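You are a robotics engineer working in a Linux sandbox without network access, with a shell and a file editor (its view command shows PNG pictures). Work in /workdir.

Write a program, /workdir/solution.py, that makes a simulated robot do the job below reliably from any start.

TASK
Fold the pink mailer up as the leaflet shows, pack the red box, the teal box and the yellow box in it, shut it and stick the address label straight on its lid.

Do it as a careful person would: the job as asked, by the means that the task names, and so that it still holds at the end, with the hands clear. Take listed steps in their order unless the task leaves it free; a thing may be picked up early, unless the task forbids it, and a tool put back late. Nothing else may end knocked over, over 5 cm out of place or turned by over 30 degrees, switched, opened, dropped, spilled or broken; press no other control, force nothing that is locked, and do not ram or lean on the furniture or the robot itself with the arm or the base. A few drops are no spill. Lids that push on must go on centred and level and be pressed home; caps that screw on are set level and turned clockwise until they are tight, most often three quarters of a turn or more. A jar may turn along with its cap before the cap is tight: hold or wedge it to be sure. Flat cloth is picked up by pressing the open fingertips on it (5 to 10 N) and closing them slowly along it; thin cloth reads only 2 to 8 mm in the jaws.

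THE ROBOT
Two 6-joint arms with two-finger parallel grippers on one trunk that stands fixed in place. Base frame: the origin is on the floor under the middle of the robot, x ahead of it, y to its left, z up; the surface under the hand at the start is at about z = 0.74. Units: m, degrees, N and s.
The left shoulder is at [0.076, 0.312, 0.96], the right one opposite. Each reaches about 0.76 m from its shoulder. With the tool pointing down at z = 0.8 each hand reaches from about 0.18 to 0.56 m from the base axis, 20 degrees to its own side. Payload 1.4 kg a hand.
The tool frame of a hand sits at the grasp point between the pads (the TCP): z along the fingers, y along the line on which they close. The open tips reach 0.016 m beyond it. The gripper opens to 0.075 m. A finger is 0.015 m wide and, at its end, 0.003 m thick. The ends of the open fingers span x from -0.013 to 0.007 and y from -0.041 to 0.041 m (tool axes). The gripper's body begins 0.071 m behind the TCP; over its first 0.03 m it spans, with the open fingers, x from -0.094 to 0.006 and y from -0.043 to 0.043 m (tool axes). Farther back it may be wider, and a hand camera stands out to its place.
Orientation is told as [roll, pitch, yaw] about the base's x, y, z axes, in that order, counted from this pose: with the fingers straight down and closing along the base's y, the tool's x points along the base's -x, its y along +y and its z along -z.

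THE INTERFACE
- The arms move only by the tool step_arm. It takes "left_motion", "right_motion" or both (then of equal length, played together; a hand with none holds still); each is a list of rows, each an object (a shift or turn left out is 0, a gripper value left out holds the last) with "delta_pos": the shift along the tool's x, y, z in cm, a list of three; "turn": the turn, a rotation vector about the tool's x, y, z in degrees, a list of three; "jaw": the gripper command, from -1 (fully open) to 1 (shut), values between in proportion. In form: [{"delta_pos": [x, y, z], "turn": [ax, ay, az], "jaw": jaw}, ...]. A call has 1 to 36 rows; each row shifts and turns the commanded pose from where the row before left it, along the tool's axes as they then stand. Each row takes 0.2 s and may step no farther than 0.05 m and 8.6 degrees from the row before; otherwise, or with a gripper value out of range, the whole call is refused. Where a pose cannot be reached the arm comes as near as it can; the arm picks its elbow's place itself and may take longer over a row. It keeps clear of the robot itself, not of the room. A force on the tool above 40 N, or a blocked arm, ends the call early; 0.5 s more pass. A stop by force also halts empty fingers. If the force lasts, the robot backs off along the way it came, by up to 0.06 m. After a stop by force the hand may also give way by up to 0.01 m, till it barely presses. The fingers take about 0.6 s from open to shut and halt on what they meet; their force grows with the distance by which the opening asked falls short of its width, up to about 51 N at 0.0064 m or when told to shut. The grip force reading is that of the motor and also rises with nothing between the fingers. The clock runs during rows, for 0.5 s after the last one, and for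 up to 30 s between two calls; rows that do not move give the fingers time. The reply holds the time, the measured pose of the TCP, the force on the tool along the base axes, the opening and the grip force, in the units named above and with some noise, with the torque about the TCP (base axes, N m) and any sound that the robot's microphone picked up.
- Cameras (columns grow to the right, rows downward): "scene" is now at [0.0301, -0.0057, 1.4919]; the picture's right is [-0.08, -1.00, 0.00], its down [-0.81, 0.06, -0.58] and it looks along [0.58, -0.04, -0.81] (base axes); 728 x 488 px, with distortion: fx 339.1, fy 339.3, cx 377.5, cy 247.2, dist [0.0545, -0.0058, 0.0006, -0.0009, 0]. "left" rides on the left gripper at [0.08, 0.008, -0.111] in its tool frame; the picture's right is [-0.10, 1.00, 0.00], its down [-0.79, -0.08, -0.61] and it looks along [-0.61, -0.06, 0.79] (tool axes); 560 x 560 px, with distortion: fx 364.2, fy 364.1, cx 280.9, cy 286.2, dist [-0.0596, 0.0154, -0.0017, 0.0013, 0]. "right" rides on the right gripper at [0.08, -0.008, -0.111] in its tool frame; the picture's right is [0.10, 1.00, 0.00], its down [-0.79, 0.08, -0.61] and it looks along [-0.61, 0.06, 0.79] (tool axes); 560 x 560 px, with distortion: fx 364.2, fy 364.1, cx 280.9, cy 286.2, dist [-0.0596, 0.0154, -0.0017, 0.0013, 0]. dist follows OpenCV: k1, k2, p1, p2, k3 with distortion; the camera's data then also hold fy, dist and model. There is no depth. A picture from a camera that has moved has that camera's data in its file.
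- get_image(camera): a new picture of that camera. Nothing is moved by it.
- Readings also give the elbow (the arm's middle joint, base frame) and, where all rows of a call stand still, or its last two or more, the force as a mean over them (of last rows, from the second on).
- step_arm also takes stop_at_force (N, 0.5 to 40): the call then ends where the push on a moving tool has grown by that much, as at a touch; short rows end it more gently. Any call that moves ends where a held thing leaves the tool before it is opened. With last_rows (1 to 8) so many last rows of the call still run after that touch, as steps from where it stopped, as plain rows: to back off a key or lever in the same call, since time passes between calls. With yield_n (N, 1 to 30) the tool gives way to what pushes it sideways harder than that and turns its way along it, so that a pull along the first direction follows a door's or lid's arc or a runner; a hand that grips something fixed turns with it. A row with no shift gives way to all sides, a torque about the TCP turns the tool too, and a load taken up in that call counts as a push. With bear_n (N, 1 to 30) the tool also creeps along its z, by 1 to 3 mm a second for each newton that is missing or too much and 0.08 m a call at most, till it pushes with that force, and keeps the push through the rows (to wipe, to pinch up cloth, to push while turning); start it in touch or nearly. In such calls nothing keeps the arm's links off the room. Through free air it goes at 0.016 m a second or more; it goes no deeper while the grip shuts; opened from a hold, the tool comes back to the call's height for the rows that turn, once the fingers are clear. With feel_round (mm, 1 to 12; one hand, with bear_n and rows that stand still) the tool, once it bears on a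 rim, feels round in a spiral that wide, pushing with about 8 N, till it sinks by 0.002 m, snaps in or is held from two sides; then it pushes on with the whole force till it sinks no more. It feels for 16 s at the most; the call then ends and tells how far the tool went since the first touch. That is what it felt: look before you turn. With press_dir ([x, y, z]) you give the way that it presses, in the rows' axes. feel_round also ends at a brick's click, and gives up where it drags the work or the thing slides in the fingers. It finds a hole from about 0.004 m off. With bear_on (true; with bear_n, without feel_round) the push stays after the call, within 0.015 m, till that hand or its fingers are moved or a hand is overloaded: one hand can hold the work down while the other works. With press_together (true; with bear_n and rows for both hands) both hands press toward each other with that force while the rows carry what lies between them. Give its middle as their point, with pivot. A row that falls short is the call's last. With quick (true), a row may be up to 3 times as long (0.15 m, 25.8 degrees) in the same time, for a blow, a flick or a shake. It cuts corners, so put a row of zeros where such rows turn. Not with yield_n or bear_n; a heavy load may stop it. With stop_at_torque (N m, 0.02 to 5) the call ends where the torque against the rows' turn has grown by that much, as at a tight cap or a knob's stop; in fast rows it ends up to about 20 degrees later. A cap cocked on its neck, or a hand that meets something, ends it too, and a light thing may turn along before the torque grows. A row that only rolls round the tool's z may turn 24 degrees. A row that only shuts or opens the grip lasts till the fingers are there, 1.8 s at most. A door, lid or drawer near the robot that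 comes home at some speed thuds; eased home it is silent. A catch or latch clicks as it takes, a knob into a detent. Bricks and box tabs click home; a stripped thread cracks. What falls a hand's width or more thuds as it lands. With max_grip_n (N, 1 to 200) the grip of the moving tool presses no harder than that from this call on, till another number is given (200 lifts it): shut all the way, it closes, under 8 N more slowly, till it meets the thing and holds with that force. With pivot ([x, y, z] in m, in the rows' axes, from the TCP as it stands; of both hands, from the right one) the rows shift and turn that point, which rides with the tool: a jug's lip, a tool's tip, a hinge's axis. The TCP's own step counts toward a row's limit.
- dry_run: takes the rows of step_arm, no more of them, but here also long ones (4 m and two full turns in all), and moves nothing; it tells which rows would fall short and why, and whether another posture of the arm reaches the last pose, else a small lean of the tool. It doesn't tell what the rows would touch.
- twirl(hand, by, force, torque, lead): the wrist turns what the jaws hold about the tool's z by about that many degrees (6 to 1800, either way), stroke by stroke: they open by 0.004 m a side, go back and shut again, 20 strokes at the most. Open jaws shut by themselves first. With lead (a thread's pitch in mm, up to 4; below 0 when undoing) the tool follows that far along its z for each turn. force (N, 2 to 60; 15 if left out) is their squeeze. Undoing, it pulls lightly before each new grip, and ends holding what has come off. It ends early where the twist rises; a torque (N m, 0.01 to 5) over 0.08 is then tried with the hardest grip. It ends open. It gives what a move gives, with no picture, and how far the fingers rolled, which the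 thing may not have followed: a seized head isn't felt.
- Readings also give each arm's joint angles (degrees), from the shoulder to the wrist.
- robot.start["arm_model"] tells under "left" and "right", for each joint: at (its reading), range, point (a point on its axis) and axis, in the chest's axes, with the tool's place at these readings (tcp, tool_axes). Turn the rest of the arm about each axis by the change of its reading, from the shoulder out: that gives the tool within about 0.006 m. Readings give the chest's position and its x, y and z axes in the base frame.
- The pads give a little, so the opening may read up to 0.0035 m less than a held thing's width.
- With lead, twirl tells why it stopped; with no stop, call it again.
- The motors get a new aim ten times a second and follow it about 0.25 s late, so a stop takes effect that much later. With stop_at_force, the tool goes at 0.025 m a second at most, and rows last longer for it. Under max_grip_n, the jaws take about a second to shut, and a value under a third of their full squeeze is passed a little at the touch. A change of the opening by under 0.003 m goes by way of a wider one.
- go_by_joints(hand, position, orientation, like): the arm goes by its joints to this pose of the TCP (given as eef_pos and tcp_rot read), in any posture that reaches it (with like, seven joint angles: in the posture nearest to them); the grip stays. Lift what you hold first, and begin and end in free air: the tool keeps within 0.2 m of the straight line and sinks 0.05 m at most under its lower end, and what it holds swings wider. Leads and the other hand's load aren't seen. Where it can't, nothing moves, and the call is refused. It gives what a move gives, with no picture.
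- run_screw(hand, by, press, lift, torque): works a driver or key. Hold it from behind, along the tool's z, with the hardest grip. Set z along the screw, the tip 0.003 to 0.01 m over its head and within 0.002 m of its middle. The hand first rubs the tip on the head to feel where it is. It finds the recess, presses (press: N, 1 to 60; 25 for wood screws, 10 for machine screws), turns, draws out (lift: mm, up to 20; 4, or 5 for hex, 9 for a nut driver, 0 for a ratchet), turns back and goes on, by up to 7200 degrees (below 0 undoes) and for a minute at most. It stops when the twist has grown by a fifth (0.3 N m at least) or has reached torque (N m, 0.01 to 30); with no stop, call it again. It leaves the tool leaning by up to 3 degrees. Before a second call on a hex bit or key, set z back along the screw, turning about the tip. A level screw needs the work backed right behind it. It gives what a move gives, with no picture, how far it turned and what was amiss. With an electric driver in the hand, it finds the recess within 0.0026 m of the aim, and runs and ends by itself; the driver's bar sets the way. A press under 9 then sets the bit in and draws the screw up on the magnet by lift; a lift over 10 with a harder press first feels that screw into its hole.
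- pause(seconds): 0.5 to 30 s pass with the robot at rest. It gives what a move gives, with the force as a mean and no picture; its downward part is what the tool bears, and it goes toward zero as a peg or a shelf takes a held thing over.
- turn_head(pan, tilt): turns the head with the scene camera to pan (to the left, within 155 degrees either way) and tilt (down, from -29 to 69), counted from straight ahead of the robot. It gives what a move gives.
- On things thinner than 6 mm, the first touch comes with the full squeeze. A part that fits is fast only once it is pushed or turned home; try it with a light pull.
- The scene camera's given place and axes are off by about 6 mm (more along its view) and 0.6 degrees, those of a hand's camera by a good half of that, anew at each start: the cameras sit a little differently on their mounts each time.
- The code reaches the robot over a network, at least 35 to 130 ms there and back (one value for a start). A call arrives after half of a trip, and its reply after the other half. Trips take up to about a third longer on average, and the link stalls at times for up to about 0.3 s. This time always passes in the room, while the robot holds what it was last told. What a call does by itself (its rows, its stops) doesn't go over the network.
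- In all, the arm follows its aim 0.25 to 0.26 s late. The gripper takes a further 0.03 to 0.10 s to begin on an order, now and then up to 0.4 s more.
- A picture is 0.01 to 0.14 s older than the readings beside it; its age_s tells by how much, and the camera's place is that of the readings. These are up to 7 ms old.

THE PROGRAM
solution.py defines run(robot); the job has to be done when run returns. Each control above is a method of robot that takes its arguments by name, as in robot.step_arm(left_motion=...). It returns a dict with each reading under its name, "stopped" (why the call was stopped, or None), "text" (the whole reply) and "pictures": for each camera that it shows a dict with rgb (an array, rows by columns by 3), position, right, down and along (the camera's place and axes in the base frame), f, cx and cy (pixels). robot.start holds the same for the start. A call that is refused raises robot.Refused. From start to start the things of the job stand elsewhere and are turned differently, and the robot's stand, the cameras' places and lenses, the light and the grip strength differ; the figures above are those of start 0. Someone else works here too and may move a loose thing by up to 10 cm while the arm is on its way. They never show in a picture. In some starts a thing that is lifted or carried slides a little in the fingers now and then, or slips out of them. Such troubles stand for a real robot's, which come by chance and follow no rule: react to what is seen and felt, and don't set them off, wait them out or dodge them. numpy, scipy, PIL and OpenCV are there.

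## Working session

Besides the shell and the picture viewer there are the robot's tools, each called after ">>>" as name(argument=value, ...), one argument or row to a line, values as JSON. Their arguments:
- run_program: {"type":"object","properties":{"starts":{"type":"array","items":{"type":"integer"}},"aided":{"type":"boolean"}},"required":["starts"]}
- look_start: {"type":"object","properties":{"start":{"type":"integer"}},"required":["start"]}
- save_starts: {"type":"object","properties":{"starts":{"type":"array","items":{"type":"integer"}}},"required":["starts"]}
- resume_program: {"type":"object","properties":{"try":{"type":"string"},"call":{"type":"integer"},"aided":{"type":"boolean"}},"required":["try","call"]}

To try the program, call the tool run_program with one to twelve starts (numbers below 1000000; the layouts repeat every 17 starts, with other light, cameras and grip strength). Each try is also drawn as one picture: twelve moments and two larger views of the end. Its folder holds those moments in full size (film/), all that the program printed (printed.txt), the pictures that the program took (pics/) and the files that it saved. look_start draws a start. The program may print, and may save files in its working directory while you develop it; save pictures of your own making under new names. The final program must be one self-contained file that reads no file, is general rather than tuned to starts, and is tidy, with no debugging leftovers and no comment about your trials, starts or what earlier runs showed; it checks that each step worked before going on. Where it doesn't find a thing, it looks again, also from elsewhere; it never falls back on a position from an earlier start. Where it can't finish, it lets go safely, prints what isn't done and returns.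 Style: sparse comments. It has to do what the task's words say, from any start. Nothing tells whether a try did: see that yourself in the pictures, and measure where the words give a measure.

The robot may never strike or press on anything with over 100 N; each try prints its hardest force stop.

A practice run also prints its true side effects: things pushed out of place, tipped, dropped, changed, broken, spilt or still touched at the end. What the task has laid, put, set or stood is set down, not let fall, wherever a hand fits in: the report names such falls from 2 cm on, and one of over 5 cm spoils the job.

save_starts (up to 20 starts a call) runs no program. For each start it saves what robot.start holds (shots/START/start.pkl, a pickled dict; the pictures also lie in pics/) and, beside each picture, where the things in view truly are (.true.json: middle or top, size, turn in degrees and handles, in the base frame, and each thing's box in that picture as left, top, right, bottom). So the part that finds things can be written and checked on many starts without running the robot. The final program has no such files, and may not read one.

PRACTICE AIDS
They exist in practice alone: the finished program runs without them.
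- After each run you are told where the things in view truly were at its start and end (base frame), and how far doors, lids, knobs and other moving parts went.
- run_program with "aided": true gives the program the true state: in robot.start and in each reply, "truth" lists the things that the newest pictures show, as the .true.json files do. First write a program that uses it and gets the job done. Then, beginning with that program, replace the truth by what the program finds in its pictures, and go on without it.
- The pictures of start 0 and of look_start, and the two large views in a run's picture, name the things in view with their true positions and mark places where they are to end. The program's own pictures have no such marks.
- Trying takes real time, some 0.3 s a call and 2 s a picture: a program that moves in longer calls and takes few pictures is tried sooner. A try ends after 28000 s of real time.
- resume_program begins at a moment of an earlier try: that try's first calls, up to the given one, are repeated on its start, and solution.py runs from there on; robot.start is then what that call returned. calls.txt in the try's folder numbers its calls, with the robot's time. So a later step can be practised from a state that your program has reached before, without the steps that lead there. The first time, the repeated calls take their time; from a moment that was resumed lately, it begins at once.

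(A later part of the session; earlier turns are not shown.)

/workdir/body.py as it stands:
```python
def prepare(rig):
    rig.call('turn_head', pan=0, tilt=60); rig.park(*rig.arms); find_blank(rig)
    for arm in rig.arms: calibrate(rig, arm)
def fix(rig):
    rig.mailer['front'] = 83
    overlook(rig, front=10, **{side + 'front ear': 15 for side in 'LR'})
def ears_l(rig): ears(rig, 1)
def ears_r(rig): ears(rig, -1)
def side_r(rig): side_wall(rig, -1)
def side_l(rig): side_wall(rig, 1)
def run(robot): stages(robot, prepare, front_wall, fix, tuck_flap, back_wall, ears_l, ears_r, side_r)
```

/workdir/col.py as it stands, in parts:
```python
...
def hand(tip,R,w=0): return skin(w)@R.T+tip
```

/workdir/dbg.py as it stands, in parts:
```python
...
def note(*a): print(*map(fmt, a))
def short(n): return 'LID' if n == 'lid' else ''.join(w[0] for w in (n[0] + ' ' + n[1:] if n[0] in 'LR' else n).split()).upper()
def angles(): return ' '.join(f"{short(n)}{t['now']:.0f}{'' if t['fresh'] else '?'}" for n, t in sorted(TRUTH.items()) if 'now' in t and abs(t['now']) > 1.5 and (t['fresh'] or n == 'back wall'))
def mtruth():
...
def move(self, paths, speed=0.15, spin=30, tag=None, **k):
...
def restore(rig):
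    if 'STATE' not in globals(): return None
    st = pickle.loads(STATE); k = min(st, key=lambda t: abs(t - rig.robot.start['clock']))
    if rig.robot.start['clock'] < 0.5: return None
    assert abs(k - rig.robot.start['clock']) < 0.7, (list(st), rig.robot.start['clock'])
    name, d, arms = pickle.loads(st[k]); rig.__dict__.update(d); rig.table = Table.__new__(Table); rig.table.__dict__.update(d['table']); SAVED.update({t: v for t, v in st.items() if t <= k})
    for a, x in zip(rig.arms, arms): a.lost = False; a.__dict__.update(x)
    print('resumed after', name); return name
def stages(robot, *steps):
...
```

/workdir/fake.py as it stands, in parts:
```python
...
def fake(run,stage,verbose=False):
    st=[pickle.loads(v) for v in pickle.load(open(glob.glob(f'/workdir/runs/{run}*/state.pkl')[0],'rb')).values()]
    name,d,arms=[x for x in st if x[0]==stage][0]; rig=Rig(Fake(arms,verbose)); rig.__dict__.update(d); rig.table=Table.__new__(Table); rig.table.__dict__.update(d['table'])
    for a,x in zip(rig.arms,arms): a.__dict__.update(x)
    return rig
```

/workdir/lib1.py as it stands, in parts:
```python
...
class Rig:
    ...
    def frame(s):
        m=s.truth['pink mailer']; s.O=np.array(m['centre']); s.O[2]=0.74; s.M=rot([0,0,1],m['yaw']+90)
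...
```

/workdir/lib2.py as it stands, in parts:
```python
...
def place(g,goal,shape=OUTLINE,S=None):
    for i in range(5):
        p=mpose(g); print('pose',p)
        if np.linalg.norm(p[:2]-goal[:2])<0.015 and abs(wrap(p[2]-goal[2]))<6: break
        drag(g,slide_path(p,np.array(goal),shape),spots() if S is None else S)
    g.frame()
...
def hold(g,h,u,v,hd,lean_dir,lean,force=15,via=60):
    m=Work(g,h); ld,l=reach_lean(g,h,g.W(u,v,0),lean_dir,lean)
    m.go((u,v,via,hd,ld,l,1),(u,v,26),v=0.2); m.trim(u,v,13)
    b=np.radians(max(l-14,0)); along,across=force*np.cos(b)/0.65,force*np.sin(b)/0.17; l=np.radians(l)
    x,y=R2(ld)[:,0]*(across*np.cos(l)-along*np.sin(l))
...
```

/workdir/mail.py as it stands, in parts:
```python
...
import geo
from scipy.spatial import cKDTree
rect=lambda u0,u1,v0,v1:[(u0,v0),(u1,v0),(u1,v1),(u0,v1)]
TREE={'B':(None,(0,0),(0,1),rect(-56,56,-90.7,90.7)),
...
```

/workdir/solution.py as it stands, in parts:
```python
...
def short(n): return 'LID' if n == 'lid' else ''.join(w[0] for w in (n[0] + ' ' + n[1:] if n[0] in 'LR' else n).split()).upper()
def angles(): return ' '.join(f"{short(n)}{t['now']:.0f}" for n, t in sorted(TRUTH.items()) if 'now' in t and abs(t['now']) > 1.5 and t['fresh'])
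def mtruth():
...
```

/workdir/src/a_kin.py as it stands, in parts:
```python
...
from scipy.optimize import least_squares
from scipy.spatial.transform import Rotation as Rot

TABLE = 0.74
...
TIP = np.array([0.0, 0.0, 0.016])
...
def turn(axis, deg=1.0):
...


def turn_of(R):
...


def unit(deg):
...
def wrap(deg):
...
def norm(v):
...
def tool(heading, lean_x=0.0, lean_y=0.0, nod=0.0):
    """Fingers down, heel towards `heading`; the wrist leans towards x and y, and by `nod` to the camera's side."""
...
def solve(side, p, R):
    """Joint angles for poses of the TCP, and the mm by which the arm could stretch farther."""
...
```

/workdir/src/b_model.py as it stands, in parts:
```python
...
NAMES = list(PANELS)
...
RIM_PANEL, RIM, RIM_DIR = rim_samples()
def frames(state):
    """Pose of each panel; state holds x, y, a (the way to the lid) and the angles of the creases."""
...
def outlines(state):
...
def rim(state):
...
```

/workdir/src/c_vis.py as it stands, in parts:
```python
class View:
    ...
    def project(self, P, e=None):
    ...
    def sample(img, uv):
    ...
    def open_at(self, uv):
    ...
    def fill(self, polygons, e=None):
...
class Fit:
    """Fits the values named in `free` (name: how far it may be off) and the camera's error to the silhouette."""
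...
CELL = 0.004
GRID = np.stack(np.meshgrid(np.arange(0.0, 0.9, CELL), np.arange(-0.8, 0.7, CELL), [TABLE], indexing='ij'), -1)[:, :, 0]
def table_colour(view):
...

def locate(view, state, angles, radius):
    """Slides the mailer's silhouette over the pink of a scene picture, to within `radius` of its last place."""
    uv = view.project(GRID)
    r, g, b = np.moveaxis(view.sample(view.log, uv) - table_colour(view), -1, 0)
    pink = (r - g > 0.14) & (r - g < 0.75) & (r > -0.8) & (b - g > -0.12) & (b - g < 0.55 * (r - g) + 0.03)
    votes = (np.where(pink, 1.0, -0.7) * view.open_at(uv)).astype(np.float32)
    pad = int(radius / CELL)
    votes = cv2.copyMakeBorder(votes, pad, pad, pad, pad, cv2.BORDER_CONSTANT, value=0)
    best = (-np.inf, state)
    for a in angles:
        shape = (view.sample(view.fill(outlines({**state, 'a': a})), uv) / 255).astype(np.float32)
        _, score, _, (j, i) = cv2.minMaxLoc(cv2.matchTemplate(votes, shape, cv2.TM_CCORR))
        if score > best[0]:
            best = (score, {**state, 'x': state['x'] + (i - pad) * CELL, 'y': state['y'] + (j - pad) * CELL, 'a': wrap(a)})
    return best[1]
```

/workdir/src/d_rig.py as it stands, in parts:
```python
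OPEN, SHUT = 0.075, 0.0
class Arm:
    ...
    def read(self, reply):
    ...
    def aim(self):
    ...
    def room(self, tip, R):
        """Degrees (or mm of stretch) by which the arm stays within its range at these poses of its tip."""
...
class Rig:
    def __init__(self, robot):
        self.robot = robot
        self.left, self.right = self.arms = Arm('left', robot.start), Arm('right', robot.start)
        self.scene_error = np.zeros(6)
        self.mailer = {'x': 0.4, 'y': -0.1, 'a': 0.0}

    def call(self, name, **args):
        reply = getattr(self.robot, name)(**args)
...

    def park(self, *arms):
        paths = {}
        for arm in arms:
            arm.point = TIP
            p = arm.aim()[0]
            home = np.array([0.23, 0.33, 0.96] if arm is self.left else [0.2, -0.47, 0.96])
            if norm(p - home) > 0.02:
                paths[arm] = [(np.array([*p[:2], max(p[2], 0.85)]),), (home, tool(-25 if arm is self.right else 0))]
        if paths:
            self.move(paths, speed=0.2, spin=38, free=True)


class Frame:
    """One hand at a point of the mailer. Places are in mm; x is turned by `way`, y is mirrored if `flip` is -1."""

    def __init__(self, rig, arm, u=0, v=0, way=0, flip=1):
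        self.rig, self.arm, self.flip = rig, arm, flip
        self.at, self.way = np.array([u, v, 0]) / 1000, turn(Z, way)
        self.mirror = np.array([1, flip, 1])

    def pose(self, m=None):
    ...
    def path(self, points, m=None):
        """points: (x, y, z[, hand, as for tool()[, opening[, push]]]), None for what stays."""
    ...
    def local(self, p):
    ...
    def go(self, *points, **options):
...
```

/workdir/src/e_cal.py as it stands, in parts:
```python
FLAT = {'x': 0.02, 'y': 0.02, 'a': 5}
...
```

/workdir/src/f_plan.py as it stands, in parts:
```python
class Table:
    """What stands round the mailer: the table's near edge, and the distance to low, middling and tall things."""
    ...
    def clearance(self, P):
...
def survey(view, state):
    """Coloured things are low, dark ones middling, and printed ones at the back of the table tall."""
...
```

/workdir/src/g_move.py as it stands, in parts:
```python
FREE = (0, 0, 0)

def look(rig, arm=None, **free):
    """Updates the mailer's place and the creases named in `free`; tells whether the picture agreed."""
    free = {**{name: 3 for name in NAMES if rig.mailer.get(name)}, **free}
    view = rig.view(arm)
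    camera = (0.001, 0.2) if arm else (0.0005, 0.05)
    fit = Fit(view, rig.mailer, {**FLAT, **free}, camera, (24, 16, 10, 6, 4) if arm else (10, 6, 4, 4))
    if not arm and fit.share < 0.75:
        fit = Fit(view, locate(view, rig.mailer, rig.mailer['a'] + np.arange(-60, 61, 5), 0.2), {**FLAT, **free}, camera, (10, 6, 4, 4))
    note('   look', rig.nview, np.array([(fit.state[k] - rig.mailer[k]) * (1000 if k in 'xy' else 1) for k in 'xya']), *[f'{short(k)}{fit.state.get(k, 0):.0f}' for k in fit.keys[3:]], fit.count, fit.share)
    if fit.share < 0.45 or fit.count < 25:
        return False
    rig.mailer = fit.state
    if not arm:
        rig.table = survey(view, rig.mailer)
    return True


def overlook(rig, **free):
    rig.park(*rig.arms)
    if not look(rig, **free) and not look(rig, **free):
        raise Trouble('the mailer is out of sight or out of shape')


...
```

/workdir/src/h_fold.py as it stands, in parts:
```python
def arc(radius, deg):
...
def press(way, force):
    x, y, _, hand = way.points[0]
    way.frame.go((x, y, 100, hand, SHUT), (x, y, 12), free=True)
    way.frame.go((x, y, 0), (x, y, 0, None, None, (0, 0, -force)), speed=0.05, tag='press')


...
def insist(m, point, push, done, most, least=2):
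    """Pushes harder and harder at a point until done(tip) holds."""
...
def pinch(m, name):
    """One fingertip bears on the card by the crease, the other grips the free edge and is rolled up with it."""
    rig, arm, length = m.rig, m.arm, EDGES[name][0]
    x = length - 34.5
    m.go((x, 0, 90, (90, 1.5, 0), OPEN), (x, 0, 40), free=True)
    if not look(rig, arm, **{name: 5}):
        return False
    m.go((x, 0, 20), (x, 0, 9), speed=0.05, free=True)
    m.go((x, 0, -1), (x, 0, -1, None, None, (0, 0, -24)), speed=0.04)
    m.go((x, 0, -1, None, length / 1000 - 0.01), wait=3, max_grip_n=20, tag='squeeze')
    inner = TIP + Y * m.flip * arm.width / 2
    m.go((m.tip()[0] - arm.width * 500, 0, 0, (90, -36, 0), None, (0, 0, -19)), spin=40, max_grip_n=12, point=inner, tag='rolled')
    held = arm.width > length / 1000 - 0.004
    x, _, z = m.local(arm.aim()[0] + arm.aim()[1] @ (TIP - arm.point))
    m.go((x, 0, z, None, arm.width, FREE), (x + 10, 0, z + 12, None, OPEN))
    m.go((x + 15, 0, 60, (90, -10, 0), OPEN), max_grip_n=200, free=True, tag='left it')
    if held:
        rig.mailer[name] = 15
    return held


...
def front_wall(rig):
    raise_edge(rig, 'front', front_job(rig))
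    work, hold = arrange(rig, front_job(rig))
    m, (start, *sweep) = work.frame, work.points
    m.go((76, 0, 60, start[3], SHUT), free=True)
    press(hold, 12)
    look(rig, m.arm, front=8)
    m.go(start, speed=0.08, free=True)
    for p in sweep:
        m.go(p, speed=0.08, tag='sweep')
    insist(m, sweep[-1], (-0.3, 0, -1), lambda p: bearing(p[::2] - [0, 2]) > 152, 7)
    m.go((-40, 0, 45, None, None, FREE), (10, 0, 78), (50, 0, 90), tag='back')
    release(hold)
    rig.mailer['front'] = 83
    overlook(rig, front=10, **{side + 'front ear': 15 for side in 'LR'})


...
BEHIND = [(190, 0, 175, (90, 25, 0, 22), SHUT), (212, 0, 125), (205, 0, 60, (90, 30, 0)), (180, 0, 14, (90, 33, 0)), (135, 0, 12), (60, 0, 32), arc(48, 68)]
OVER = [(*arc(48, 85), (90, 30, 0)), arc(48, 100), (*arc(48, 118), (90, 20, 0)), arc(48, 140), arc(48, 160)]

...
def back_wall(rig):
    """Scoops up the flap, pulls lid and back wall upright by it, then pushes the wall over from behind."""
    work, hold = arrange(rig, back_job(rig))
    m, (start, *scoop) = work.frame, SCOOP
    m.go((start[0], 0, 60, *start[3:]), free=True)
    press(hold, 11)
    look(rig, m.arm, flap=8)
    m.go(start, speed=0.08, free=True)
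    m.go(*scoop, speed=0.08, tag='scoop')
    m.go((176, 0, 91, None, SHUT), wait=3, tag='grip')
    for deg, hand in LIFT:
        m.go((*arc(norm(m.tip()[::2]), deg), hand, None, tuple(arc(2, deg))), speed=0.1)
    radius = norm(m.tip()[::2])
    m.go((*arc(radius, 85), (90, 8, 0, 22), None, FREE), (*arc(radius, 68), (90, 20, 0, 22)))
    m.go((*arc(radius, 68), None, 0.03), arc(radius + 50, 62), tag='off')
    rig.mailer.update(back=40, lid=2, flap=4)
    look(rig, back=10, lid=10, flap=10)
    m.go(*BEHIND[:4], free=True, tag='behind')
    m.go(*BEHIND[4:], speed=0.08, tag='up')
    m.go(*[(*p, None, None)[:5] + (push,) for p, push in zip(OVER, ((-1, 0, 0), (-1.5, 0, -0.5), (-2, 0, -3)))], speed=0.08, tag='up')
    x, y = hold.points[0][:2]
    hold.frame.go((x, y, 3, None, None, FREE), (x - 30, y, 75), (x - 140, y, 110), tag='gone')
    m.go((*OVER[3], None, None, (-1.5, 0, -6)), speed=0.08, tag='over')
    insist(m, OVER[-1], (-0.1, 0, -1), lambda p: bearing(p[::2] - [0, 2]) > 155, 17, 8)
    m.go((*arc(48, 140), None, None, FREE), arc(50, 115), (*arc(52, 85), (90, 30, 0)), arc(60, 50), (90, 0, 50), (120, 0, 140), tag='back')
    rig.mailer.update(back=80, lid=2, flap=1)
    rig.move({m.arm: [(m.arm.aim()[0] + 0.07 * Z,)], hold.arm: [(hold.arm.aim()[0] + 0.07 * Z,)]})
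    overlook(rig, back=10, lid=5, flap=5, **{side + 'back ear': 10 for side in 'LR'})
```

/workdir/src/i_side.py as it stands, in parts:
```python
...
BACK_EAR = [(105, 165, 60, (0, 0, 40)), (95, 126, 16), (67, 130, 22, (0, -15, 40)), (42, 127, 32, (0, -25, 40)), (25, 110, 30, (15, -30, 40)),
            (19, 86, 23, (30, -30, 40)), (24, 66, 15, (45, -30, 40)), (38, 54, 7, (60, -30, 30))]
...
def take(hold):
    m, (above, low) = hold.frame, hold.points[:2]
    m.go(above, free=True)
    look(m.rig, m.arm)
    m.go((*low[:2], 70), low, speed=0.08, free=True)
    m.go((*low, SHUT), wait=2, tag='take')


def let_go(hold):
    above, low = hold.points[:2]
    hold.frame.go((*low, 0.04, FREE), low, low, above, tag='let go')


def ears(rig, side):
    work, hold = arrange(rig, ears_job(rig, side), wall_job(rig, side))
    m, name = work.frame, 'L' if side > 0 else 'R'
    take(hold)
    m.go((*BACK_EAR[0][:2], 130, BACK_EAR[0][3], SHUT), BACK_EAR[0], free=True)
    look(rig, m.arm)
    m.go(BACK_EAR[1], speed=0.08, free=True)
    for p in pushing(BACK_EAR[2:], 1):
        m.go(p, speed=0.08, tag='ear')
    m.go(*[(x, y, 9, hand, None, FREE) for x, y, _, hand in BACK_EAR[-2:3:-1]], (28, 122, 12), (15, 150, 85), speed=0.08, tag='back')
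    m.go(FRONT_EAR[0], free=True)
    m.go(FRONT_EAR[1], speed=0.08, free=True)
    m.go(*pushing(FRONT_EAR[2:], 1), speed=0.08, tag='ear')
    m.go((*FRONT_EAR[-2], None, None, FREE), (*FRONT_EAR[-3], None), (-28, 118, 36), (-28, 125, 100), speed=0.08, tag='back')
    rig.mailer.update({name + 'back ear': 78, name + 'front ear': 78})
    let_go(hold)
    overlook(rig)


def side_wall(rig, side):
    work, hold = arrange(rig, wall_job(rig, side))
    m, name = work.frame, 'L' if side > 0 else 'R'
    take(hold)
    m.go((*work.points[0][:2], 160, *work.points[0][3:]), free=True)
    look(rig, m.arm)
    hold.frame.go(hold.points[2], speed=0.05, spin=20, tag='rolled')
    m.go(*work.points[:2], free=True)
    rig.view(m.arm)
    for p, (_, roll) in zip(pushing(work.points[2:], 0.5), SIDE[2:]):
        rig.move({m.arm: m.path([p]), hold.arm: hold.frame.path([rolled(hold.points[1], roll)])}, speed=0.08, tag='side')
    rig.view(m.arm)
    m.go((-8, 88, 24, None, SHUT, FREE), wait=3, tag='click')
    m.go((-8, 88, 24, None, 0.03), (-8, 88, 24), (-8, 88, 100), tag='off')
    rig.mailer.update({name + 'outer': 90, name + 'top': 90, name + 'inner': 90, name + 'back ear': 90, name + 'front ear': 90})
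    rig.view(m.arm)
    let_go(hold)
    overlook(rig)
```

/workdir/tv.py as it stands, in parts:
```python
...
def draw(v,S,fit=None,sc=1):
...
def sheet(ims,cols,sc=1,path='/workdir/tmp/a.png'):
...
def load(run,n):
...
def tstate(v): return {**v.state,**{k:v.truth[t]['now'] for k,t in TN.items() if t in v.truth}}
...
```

View /workdir/tmp/a.png

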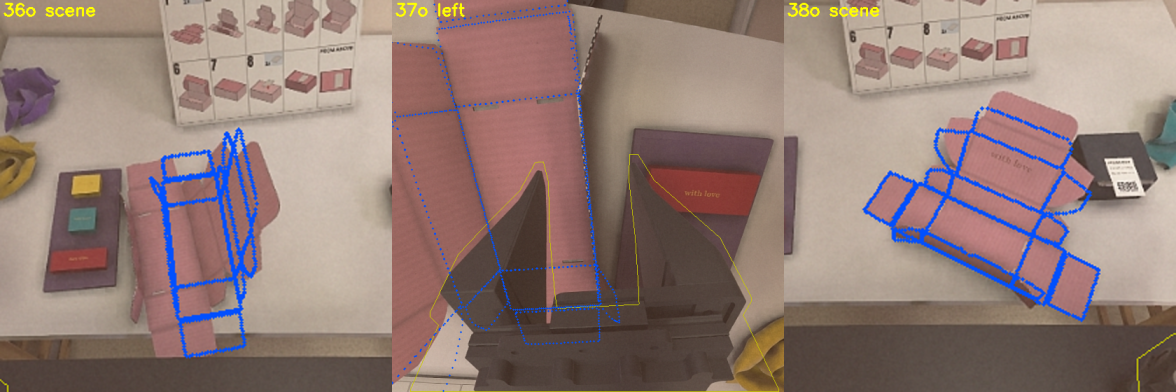

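```bash
cd /workdir && cat > t.py <<'E'
exec(open('/workdir/tv.py').read())
ims=[]
for run,n in (('058',36),('058',37),('057',44),('057',46),('057',42),('057',43)):
    v=load(run,n); T=table_colour(v); r,g,b=np.moveaxis(v.log-T,-1,0)
    pink=(r-g>0.14)&(r-g<0.75)&(r>-0.8)&(b-g>-0.12)&(b-g<0.55*(r-g)+0.03)
    p2=(r-g>0.14)&(r-g<0.75)&(r>-1.4)&(b-g>-0.12)&(b-g<0.55*(r-g)+0.03)
    im=v.rgb[:,:,::-1].copy(); im[p2]=(0,255,255); im[pink]=(0,200,0); im[v.hidden>0]//=2
    if v.cam=='scene': im=cv2.resize(im[60:400,150:490],(560,560),interpolation=cv2.INTER_NEAREST)
    print(n,T,np.percentile((r-g)[pink],[10,50,90]),np.percentile((b-g)[pink],[10,50,90]),np.percentile(r[p2],[2,10,50,90]))
    ims.append(im)
sheet(ims,3,0.7)
E
python3 t.py
```

```text
36 [5.3012 5.2199 5.1423] [0.1667 0.2696 0.2894] [0.0147 0.0383 0.0689] [-1.0194 -0.9685 -0.3045 -0.1639]
37 [5.0529 4.931  4.7984] [0.2159 0.2715 0.2904] [0.0414 0.0773 0.1118] [-0.816  -0.6013 -0.0136  0.0924]
44 [5.2424 5.1285 5.0093] [0.2626 0.2806 0.2988] [0.0778 0.0996 0.1189] [-1.0269 -0.9087 -0.0657  0.0418]
46 [5.1934 5.0618 4.9474] [0.2399 0.2606 0.2793] [0.0409 0.0751 0.1115] [-0.962  -0.6964 -0.112   0.0688]
42 [5.2602 5.1734 5.0892] [0.1984 0.2716 0.2924] [0.0288 0.0765 0.0901] [-0.9926 -0.9379 -0.1531 -0.0086]
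43 [5.2467 5.1172 5.0249] [0.2364 0.2707 0.2877] [0.0089 0.0875 0.1059] [-0.9022 -0.8615 -0.2305 -0.044 ]
```

View /workdir/tmp/a.png

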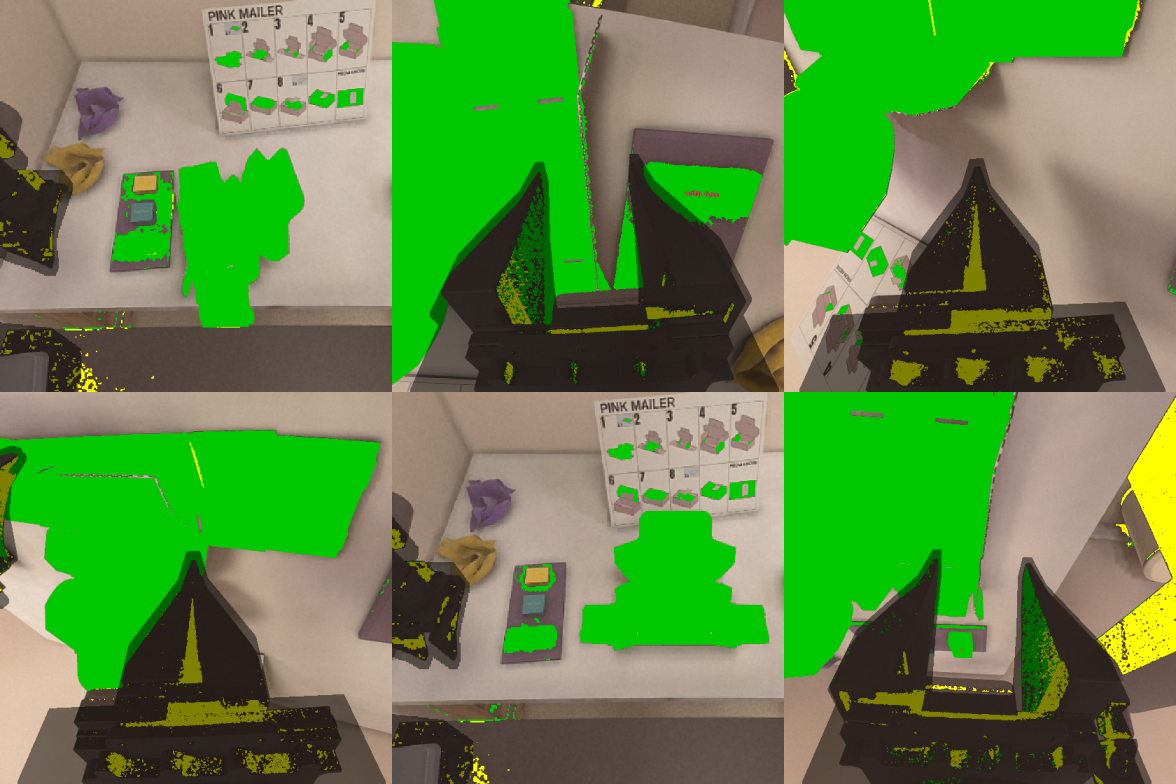

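```bash
cd /workdir && cat > t.py <<'E'
exec(open('/workdir/tv.py').read())
v=load('057',42); T=table_colour(v); S=tstate(v); print({k:round(x,3) for k,x in S.items()})
m=v.truth['pink mailer']; S.update(x=m['centre'][0],y=m['centre'][1],a=m['yaw']+90); print(m['centre'],m['yaw'])
F=frames(S); R,t=F['front']
for u in (-56,-117.5): print(v.project(R@np.array([u,40,0])/1000+t))
c=v.project(R@np.array([-56,40,0])/1000+t).astype(int)
for y in range(c[1]-16,c[1]+8): r,g,b=v.log[y,c[0]]-T; print(y,f'{r:.2f} {r-g:.2f} {b-g:.2f}',end=' | ')
im=draw(v,S,sc=4); sheet([im[(c[1]-110)*4:(c[1]+20)*4,(c[0]-90)*4:(c[0]+130)*4]],1)
E
python3 t.py
```

```text
{'x': np.float64(0.41), 'y': np.float64(-0.04), 'a': np.float64(-0.0), 'front': 86.2, 'Lfront ear': -17.0, 'Rfront ear': -9.7, 'flap': -19.2, 'back': 67.8, 'lid': -7.0, 'Lback ear': -0.6, 'Rback ear': -0.7, 'Louter': 0.3, 'Ltop': 1.2, 'Linner': 1.0, 'Lwing': -1.1, 'Router': 0.5, 'Rtop': 0.0, 'Rinner': -0.0, 'Rwing': 1.1}
[0.407, -0.045, 0.741] -90.0
[379.5072 279.0917]
[379.6651 270.4655]
263 -0.11 0.29 0.08 | 264 -0.12 0.29 0.08 | 265 -0.13 0.29 0.08 | 266 -0.14 0.28 0.08 | 267 -0.16 0.28 0.07 | 268 -0.17 0.26 0.06 | 269 -0.19 0.23 0.06 | 270 -0.26 0.22 0.04 | 271 -0.28 0.23 0.03 | 272 -0.27 0.25 0.05 | 273 -0.28 0.27 0.06 | 274 -0.30 0.27 0.06 | 275 -0.33 0.27 0.05 | 276 -0.37 0.26 0.03 | 277 -0.42 0.24 0.03 | 278 -0.45 0.19 0.02 | 279 -0.38 0.10 0.01 | 280 -0.27 0.03 0.00 | 281 -0.25 0.01 -0.00 | 282 -0.24 0.01 0.00 | 283 -0.21 0.02 -0.00 | 284 -0.18 0.01 -0.00 | 285 -0.16 0.01 -0.00 | 286 -0.14 0.02 -0.00 | 
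```

View /workdir/tmp/a.png

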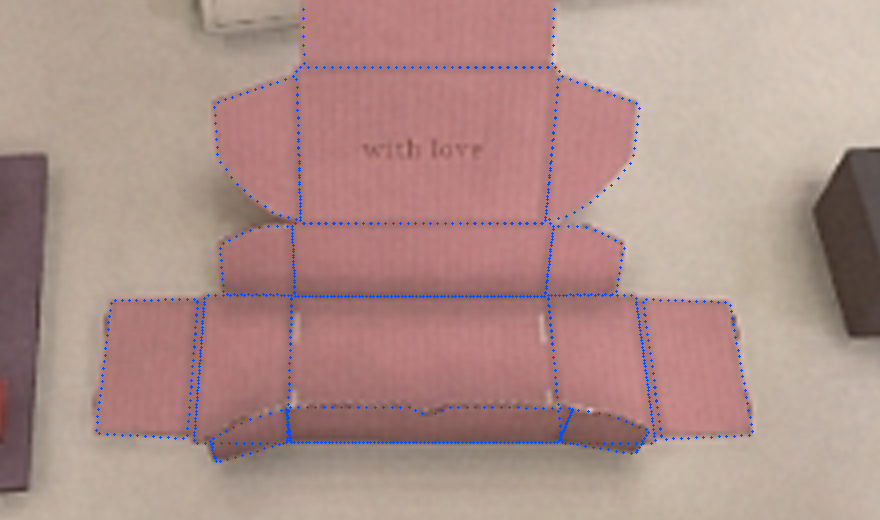

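```bash
cd /workdir && python3 - <<'E'
s=open('src/c_vis.py').read()
a=s.index("def locate(")
s=s[:a]+'''def pinkness(view):
    """1 where the picture shows the mailer's pink, -1 where it does not, 0 where the robot is in the way."""
    r, g, b = np.moveaxis(view.log - table_colour(view), -1, 0)
    pink = (r - g > 0.13) & (r - g < 0.45) & (r > -0.75) & (b - g > -0.12) & (b - g < 0.45 * (r - g) + 0.03)
    return (np.where(pink, 1, -1) * (view.hidden == 0)).astype(np.float32)


def locate(view, state, angles, radius):
    """Slides the mailer's silhouette over the pink of a scene picture, to within `radius` of its last place."""
    uv = view.project(GRID)
    votes = np.maximum(view.sample(pinkness(view), uv), -0.7) * view.open_at(uv)
    pad = int(radius / CELL)
    votes = cv2.copyMakeBorder(votes, pad, pad, pad, pad, cv2.BORDER_CONSTANT, value=0)
    best = (-np.inf, state)
    for a in angles:
        shape = (view.sample(view.fill(outlines({**state, 'a': a})), uv) / 255).astype(np.float32)
        _, score, _, (j, i) = cv2.minMaxLoc(cv2.matchTemplate(votes, shape, cv2.TM_CCORR))
        if score > best[0]:
            best = (score, {**state, 'x': state['x'] + (i - pad) * CELL, 'y': state['y'] + (j - pad) * CELL, 'a': wrap(a)})
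    return best[1]


def unfold(view, state, free):
    """Tries the creases that may be far off one by one, for the silhouette that covers the pink best."""
    votes, start = pinkness(view), state
    for name in 2 * [name for name in NAMES if free.get(name, 0) >= 6]:
        offs = np.linspace(-4, 4, 17)
        tries = [{**state, name: start.get(name, 0) + free[name] * k} for k in offs]
        state = tries[np.argmax([votes[view.fill(outlines(s)) > 0].sum() for s in tries] - 3 * offs ** 2)]
    return state
'''
open('src/c_vis.py','w').write(s)
s=open('src/g_move.py').read()
a=s.index("def look("); b=s.index("def overlook")
s=s[:a]+'''def estimate(view, state, free, near):
    free = {**{name: 3 for name in ('back', 'lid', 'flap') if state.get(name)}, **free}
    if near:
        return Fit(view, state, {**FLAT, **free}, (0.001, 0.2))
    best = None
    for wide in (False, True):
        if wide:
            state = locate(view, state, state['a'] + np.arange(-60, 61, 5), 0.2)
            free = {**free, **({'back': 10} if state.get('back') else {})}
        for _ in range(2):
            fit = Fit(view, unfold(view, state, free), {**FLAT, **{k: min(d, 6) for k, d in free.items()}}, (0.0005, 0.05), (10, 6, 4, 4))
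            state = {**state, **{k: fit.state[k] for k in FLAT}}
            best = fit if best is None or fit.share > best.share else best
            if best.share > 0.88:
                return best
    return best


def look(rig, arm=None, **free):
    """Updates the mailer's place and the creases named in `free`; tells whether the picture agreed."""
    view = rig.view(arm)
    fit = estimate(view, rig.mailer, free, arm)
    note('   look', rig.nview, np.array([(fit.state[k] - rig.mailer[k]) * (1000 if k in 'xy' else 1) for k in 'xya']), *[f'{short(k)}{fit.state.get(k, 0):.0f}' for k in fit.keys[3:]], fit.count, fit.share)
    if fit.share < (0.55 if arm else 0.7) or fit.count < 25:
        return False
    rig.mailer = fit.state
    if not arm:
        rig.table = survey(view, rig.mailer)
    return True


'''+s[b:]
open('src/g_move.py','w').write(s)
E
cat > t.py <<'E'
exec(open('/workdir/tv.py').read())
def short(n): return 'LID' if n == 'lid' else ''.join(w[0] for w in (n[0] + ' ' + n[1:] if n[0] in 'LR' else n).split()).upper()
for run,n in [('056',33),('056',38),('057',36),('057',38),('057',42),('057',47),('058',36),('058',38),('058',40),('058',43)]:
    v=load(run,n); S=v.state; t=time.time(); free=dict(back=10,lid=6,flap=6,**{s+e+' ear':8 for s in 'LR' for e in ('front','back')}) if S.get('back') else {}
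    S['front']=87
    f=estimate(v,S,free,False); m=v.truth['pink mailer']; T=tstate(v)
    print(run,n,f'{f.share:.2f} {time.time()-t:.1f}s',np.array([(f.state['x']-m['centre'][0])*1000,(f.state['y']-m['centre'][1])*1000,wrap(f.state['a']-m['yaw']-90)]).round(),*[f'{short(k)}{f.state[k]:.0f}/{T[k]:.0f}' for k in f.keys[3:]])
E
python3 t.py
```

```text
056 33 0.90 0.0s [-1.  1.  1.] F15/15
056 38 0.86 1.8s [-0.  1.  0.] B75/75 LID-1/-1 F-1/-2 LFE-14/-23 LBE0/0 RFE-24/-23 RBE-0/-1
057 36 0.86 1.7s [-1.  1. -0.] B72/74 LID-1/-5 F-5/-2 LFE-28/-23 LBE1/0 RFE-24/-23 RBE2/-1
057 38 0.86 1.7s [-1. -1. -0.] B73/94 LID-7/-8 F-4/-19 LFE-17/-23 LBE-2/0 RFE-10/-9 RBE1/-1
057 42 1.00 0.4s [ 1.  1. -0.] B66/68 LID-4/-7 F-3/-19 LFE-19/-17 LBE4/-1 RFE-9/-10 RBE1/-1
057 47 0.99 0.4s [1. 1. 0.] B50/50 LID-8/-7 F-4/-19 LFE78/81 LBE67/69 RFE-9/-10 RBE-5/-1
058 36 0.83 1.6s [-1. -0. -0.] B53/80 LID0/2 F2/1 LFE-19/-17 LBE1/0 RFE-24/-23 RBE0/0
058 38 0.91 0.4s [1. 0. 0.] B49/50 LID4/1 F1/1 LFE-16/-17 LBE-0/0 RFE-22/-23 RBE-1/0
058 40 0.98 0.4s [1. 1. 0.] B52/49 LID-5/1 F3/1 LFE-18/-17 LBE1/0 RFE-24/-23 RBE5/0
058 43 0.56 1.6s [36.  9.  0.] B92/31 LID-0/1 F-0/1 LFE78/83 LBE58/45 RFE3/-23 RBE22/0
```

```bash
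cd /workdir && python3 - <<'E'
import re
s=open('src/a_kin.py').read()
s=s.replace("from scipy.spatial.transform","from scipy.spatial import cKDTree\nfrom scipy.spatial.transform")
open('src/a_kin.py','w').write(s)
s=open('src/b_model.py').read()
s+='''

def surface(state):
    """Points all over the panels."""
    k = np.linspace(0, 1, 6)[:, None, None]
    P = rim(state)[0]
    return np.vstack([(P[RIM_PANEL == i][::2] * k + P[RIM_PANEL == i].mean(0) * (1 - k)).reshape(-1, 3) for i in range(len(NAMES))])
'''
open('src/b_model.py','w').write(s)
s=open('src/d_rig.py').read()
a=s.index("    def park(self"); b=s.index("class Frame")
s=s[:a].rstrip()+"\n\n\n"+s[b:]
s=s.replace("""        self.mailer = {'x': 0.4, 'y': -0.1, 'a': 0.0}
""","""        self.mailer = {'x': 0.4, 'y': -0.1, 'a': 0.0}
        self.table = Table(0.19, [])
""")
s+='''
    def reach(self, point):
        travel(self.rig, {self.arm: self.path([point])[0]})
'''
open('src/d_rig.py','w').write(s)
s=open('src/f_plan.py').read()
s+='''

BALLS = np.array([(-2, 0, -6, 8), (-10, 0, -26, 19), (-22, 0, -48, 30), (-20, 0, -90, 46), (-66, 0, -90, 46), (-44, 0, -150, 40),
                  (-44, 0, -200, 45), (-44, 0, -256, 45), (87, 0, -136, 24), (30, 0, -140, 16)]) / 1000


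def balls(tips, axes):
    return BALLS[:, :3] @ np.swapaxes(axes, -1, -2) + tips[..., None, :]


def route(rig, arm, goal, R, width):
    """The shortest of some paths for the tip that keeps the hand clear of the mailer, the things and the other hand."""
    other = rig.other(arm)
    arm.point = other.point = TIP
    start, R0 = arm.aim()
    card, by = cKDTree(surface(rig.mailer)), turn_of(R0.T @ R)
    radii = BALLS[:, 3] + np.r_[[width / 2] * 3, np.zeros(len(BALLS) - 3)]
    middle = np.array([rig.mailer['x'], rig.mailer['y'], TABLE])
    up = lambda p, z: np.array([*p[:2], max(p[2], TABLE + z)])
    vias = [[]] + [[up(start, z), up(goal, z)] for z in (0.09, 0.15, 0.2, 0.27)]
    for via in (middle + r * unit(a) + z * Z for a in range(0, 360, 30) for r, z in ((0.14, 0.12), (0.23, 0.15))):
        vias += [[via], [up(start, 0.11), via, up(goal, 0.11)]]
    best = (np.inf,)
    for via in vias:
        points = np.array([start, *via, goal])
        s = np.r_[0, np.cumsum(norm(np.diff(points, axis=0)) + 1e-4)]
        if s[-1] > best[0]:
            continue
        t = np.linspace(0, s[-1], 30)
        tips = np.array([np.interp(t, s, p) for p in points.T]).T
        axes = R0 @ Rot.from_rotvec(t[:, None] / s[-1] * by, degrees=True).as_matrix()
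        C = balls(tips, axes)
        apart = (norm(C[:, :, None] - balls(*other.aim())) - BALLS[:, 3]).min(2)
        free = (np.min([card.query(C)[0], rig.table.clearance(C), C[..., 2] - TABLE, apart - 0.015], 0) - radii).min(1)
        need = np.minimum(0.025, np.minimum(free[0] + 0.25 * t, free[-1] + 0.25 * t[::-1]))
        cost = s[-1] + 40 * (need - free).max() + 0.05 * max(0, 3 - arm.room(tips, axes)[1:-1].min())
        if cost < best[0]:
            best = (cost, [(p, R0 @ turn(by, k / s[-1])) for p, k in zip(points[1:], s[1:])], (need - free).max())
    if best[2] > 0.01: note('!! route', arm.name, best[2] * 1000)
    return best[1]


def travel(rig, goals):
    """goals: arm -> (place of the tip, axes, opening), the last two None if they stay."""
    paths = {}
    for arm, (p, R, opening, *_) in goals.items():
        opening = arm.opening if opening is None else opening
        first, *rest = route(rig, arm, p, arm.aim()[1] if R is None else R, max(opening, arm.width))
        paths[arm] = [(*first, opening, 0 * Z), *rest]
    rig.move(paths, speed=0.2, spin=38, free=True)


def park(rig, *arms):
    homes = {rig.left: (np.array([0.23, 0.33, 0.96]), tool(0), None), rig.right: (np.array([0.2, -0.47, 0.96]), tool(-25), None)}
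    goals = {arm: homes[arm] for arm in arms if norm(arm.aim()[0] - homes[arm][0]) > 0.02}
    if goals:
        travel(rig, goals)
'''
open('src/f_plan.py','w').write(s)
for f in ('src/e_cal.py','src/g_move.py','src/h_fold.py','src/i_side.py','body.py'):
    s=open(f).read(); s=s.replace('rig.park(','park(rig, ')
    s=s.replace("    m.go(above, free=True)\n","    m.reach(above)\n")
    s=s.replace("way.frame.go((x, y, 100, hand, SHUT), (x, y, 12), free=True)","way.frame.reach((x, y, 90, hand, SHUT))\n    way.frame.go((x, y, 12), free=True)")
    s=s.replace("m.go((x, 0, 90, (90, 1.5, 0), OPEN), (x, 0, 40), free=True)","m.reach((x, 0, 40, (90, 1.5, 0), OPEN))")
    s=s.replace("m.go((76, 0, 60, start[3], SHUT), free=True)","m.reach((76, 0, 60, start[3], SHUT))")
    s=s.replace("m.go((start[0], 0, 60, *start[3:]), free=True)","m.reach((start[0], 0, 60, *start[3:]))")
    s=s.replace("m.go((*BACK_EAR[0][:2], 130, BACK_EAR[0][3], SHUT), BACK_EAR[0], free=True)","m.reach((*BACK_EAR[0], SHUT))")
    s=s.replace("m.go((*work.points[0][:2], 160, *work.points[0][3:]), free=True)","m.reach((*work.points[0][:2], 160, *work.points[0][3:]))")
    s=s.replace("    rig.move({m.arm: [(m.arm.aim()[0] + 0.07 * Z,)], hold.arm: [(hold.arm.aim()[0] + 0.07 * Z,)]})\n","")
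    s=s.replace("rig.mailer['front'] = 83\n    overlook(rig, front=10, **{side + 'front ear': 15 for side in 'LR'})","rig.mailer.update({'front': 87, 'Lfront ear': -20, 'Rfront ear': -20})\n    overlook(rig, **{side + 'front ear': 6 for side in 'LR'})")
    s=s.replace("    let_go(hold)\n    overlook(rig)\n\n\ndef side_wall","    let_go(hold)\n    overlook(rig, back=6, **{name + 'back ear': 15, name + 'front ear': 15})\n\n\ndef side_wall")
    open(f,'w').write(s)
s=open('src/h_fold.py').read()
a=s.index("    m.go(*[(*p, None, None)[:5] + (push,)"); b=s.index("    insist(m, OVER[-1]")
s=s[:a]+'''    m.go(*[(*p, None, None)[:5] + (push,) for p, push in zip(OVER, ((-1, 0, 0), (-1.5, 0, -0.5), (-2, 0, -1), (-3, 0, -4)))], speed=0.08, tag='up')
    x, y = hold.points[0][:2]
    hold.frame.go((x, y, 3, None, None, FREE), (x - 30, y, 75), (x - 140, y, 110), tag='gone')
'''+s[b:]
s=s.replace("arc(48, 140), arc(48, 160)]","arc(48, 143), arc(48, 160)]").replace("overlook(rig, back=10, lid=5, flap=5,","overlook(rig, back=10, lid=6, flap=6,").replace("back=80, lid=2, flap=1","back=80, lid=-5, flap=1")
open('src/h_fold.py','w').write(s)
s=open('dbg.py').read()
s=s.replace(" and (t['fresh'] or n == 'back wall'))"," and t['fresh'])")
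s=s.replace("    print('resumed after', name)","    rig.mailer['front'] = rig.mailer.get('front') and 87; print('resumed after', name)")
open('dbg.py','w').write(s)
E
cat > t.py <<'E'
exec(open('/workdir/fake.py').read())
rig=fake('057','back_wall'); t=time.time()
m=Frame(rig,rig.right)
for p in ((150,0,30,(90,30,0)),(-58,-45,100,(90,0,0)),(200,0,60,(90,0,0))):
    g=m.path([p])[0]; print([m.local(q).round() for q,_ in route(rig,rig.right,g[0],g[1],0)],time.time()-t); m.reach(p)
park(rig,*rig.arms)
E
python3 t.py; ./mk 050
```

```text
[array([150.,  -0.,  30.])] 0.004353046417236328
!! route right 58.79555047170462
[array([  90., -212.,  150.]), array([-58., -45., 100.])] 0.11342716217041016
!! route right 58.79555047170462
!! route right 54.79273779157438
[array([ 184., -138.,  150.]), array([200.,  -0.,  60.])] 0.3144083023071289
!! route right 54.79273779157438
050_start11 {'prepare': 45, 'fix': 82, 'tuck_flap': 99}
03:29:38
```

```bash
cd /workdir && cat > t.py <<'E'
exec(open('/workdir/fake.py').read())
rig=fake('057','back_wall'); np.set_printoptions(precision=0)
m=Frame(rig,rig.right); card=cKDTree(surface(rig.mailer)); print(rig.mailer)
for p in ((150,0,30,(90,30,0)),(-58,-45,100,(90,0,0)),(200,0,60,(90,0,0)),(90,-212,150,(90,10,0))):
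    g=m.path([p])[0]; C=balls(g[0],g[1]); print(p,g[0]*1000,rig.right.room(g[0],g[1])); print((np.array([card.query(C)[0],rig.table.clearance(C)])-BALLS[:,3])*1000)
E
python3 t.py
```

```text
{'x': np.float64(0.40920486476044554), 'y': np.float64(0.0692628323142413), 'a': np.float64(-83.09658214395282), 'front': np.float64(87.03154972528394), 'Lfront ear': np.float64(-24.714708804405742), 'Rfront ear': np.float64(1.9842805885988137), 'flap': np.float64(-2.878498203003101), 'back': np.float64(72.6366248238342), 'lid': np.float64(-2.8242162455484126), 'Lback ear': np.float64(1.6373678523408375), 'Rback ear': np.float64(-0.16112727333432114)}
(150, 0, 30, (90, 30, 0)) [427. -80. 770.] 44.34114022993745
[[ 74.  67.  60.  51.  51.  65.  71. 104.  80.  88.]
 [250. 229. 209. 173. 174. 148. 119. 127. 156. 178.]]
(-58, -45, 100, (90, 0, 0)) [358. 121. 840.] -36.63408254750634
[[ 36.  45.  56.  82.  82. 148. 165. 194. 154. 162.]
 [ 88.  73.  78. 104. 104. 170. 187. 187.  87. 144.]]
(200, 0, 60, (90, 0, 0)) [ 433. -129.  800.] 26.21697096611797
[[108.  90.  71.  40.  40.  26.  35.  76.  48.  51.]
 [204. 193. 180. 165. 170. 172. 167. 191. 156. 198.]]
(90, -212, 150, (90, 10, 0)) [210. -46. 890.] 32.685765926656494
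[[ 70.  58.  50.  68.  36.  93. 124. 170. 195. 167.]
 [ 36.  33.  42.  68.  68. 133. 177. 232. 135. 147.]]
```

```bash
cd /workdir && python3 - <<'E'
s=open('src/f_plan.py').read()
s=s.replace("""    card, by = cKDTree(surface(rig.mailer)), turn_of(R0.T @ R)
""","""    card, by = cKDTree(surface(rig.mailer)), turn_of(R0.T @ R)
    rolls = solve(arm.side, np.array([start, goal]), np.array([R0, R]))[0][:, 5]
    if abs(by[2] + arm.side * (rolls[1] - rolls[0])) > 180:
        by = by * (1 - 360 / norm(by))
""")
s=s.replace("""[(p, R0 @ turn(by, k / s[-1])) for p, k in zip(points[1:], s[1:])], (need - free).max())
    if best[2] > 0.01: note('!! route', arm.name, best[2] * 1000)
    return best[1]
""","""points, s, (need - free).max())
    _, points, s, lack = best
    if lack > 0.01: note('!! route', arm.name, lack * 1000)
    stops = np.union1d(s[1:], [s[-1] / 2] if norm(by) > 150 else [])
    return [(np.array([np.interp(k, s, p) for p in points.T]), R0 @ turn(by, k / s[-1])) for k in stops]
""")
open('src/f_plan.py','w').write(s)
E
cat > t.py <<'E'
exec(open('/workdir/fake.py').read())
for side in (1,-1):
    p=np.array([[.4,.2*side,.85]]*2); R=np.array([tool(0),tool(40)]); r=solve(side,p,R)[0][:,5]; print(turn_of(R[0].T@R[1]),side*(r[1]-r[0]))
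E
python3 t.py; ./mk 050
```

```text
[  0.   0. -40.] 36.26689293685342
[  0.   0. -40.] 35.65068312890593
050_start11 {'prepare': 45, 'fix': 82, 'tuck_flap': 99}
03:29:59
```

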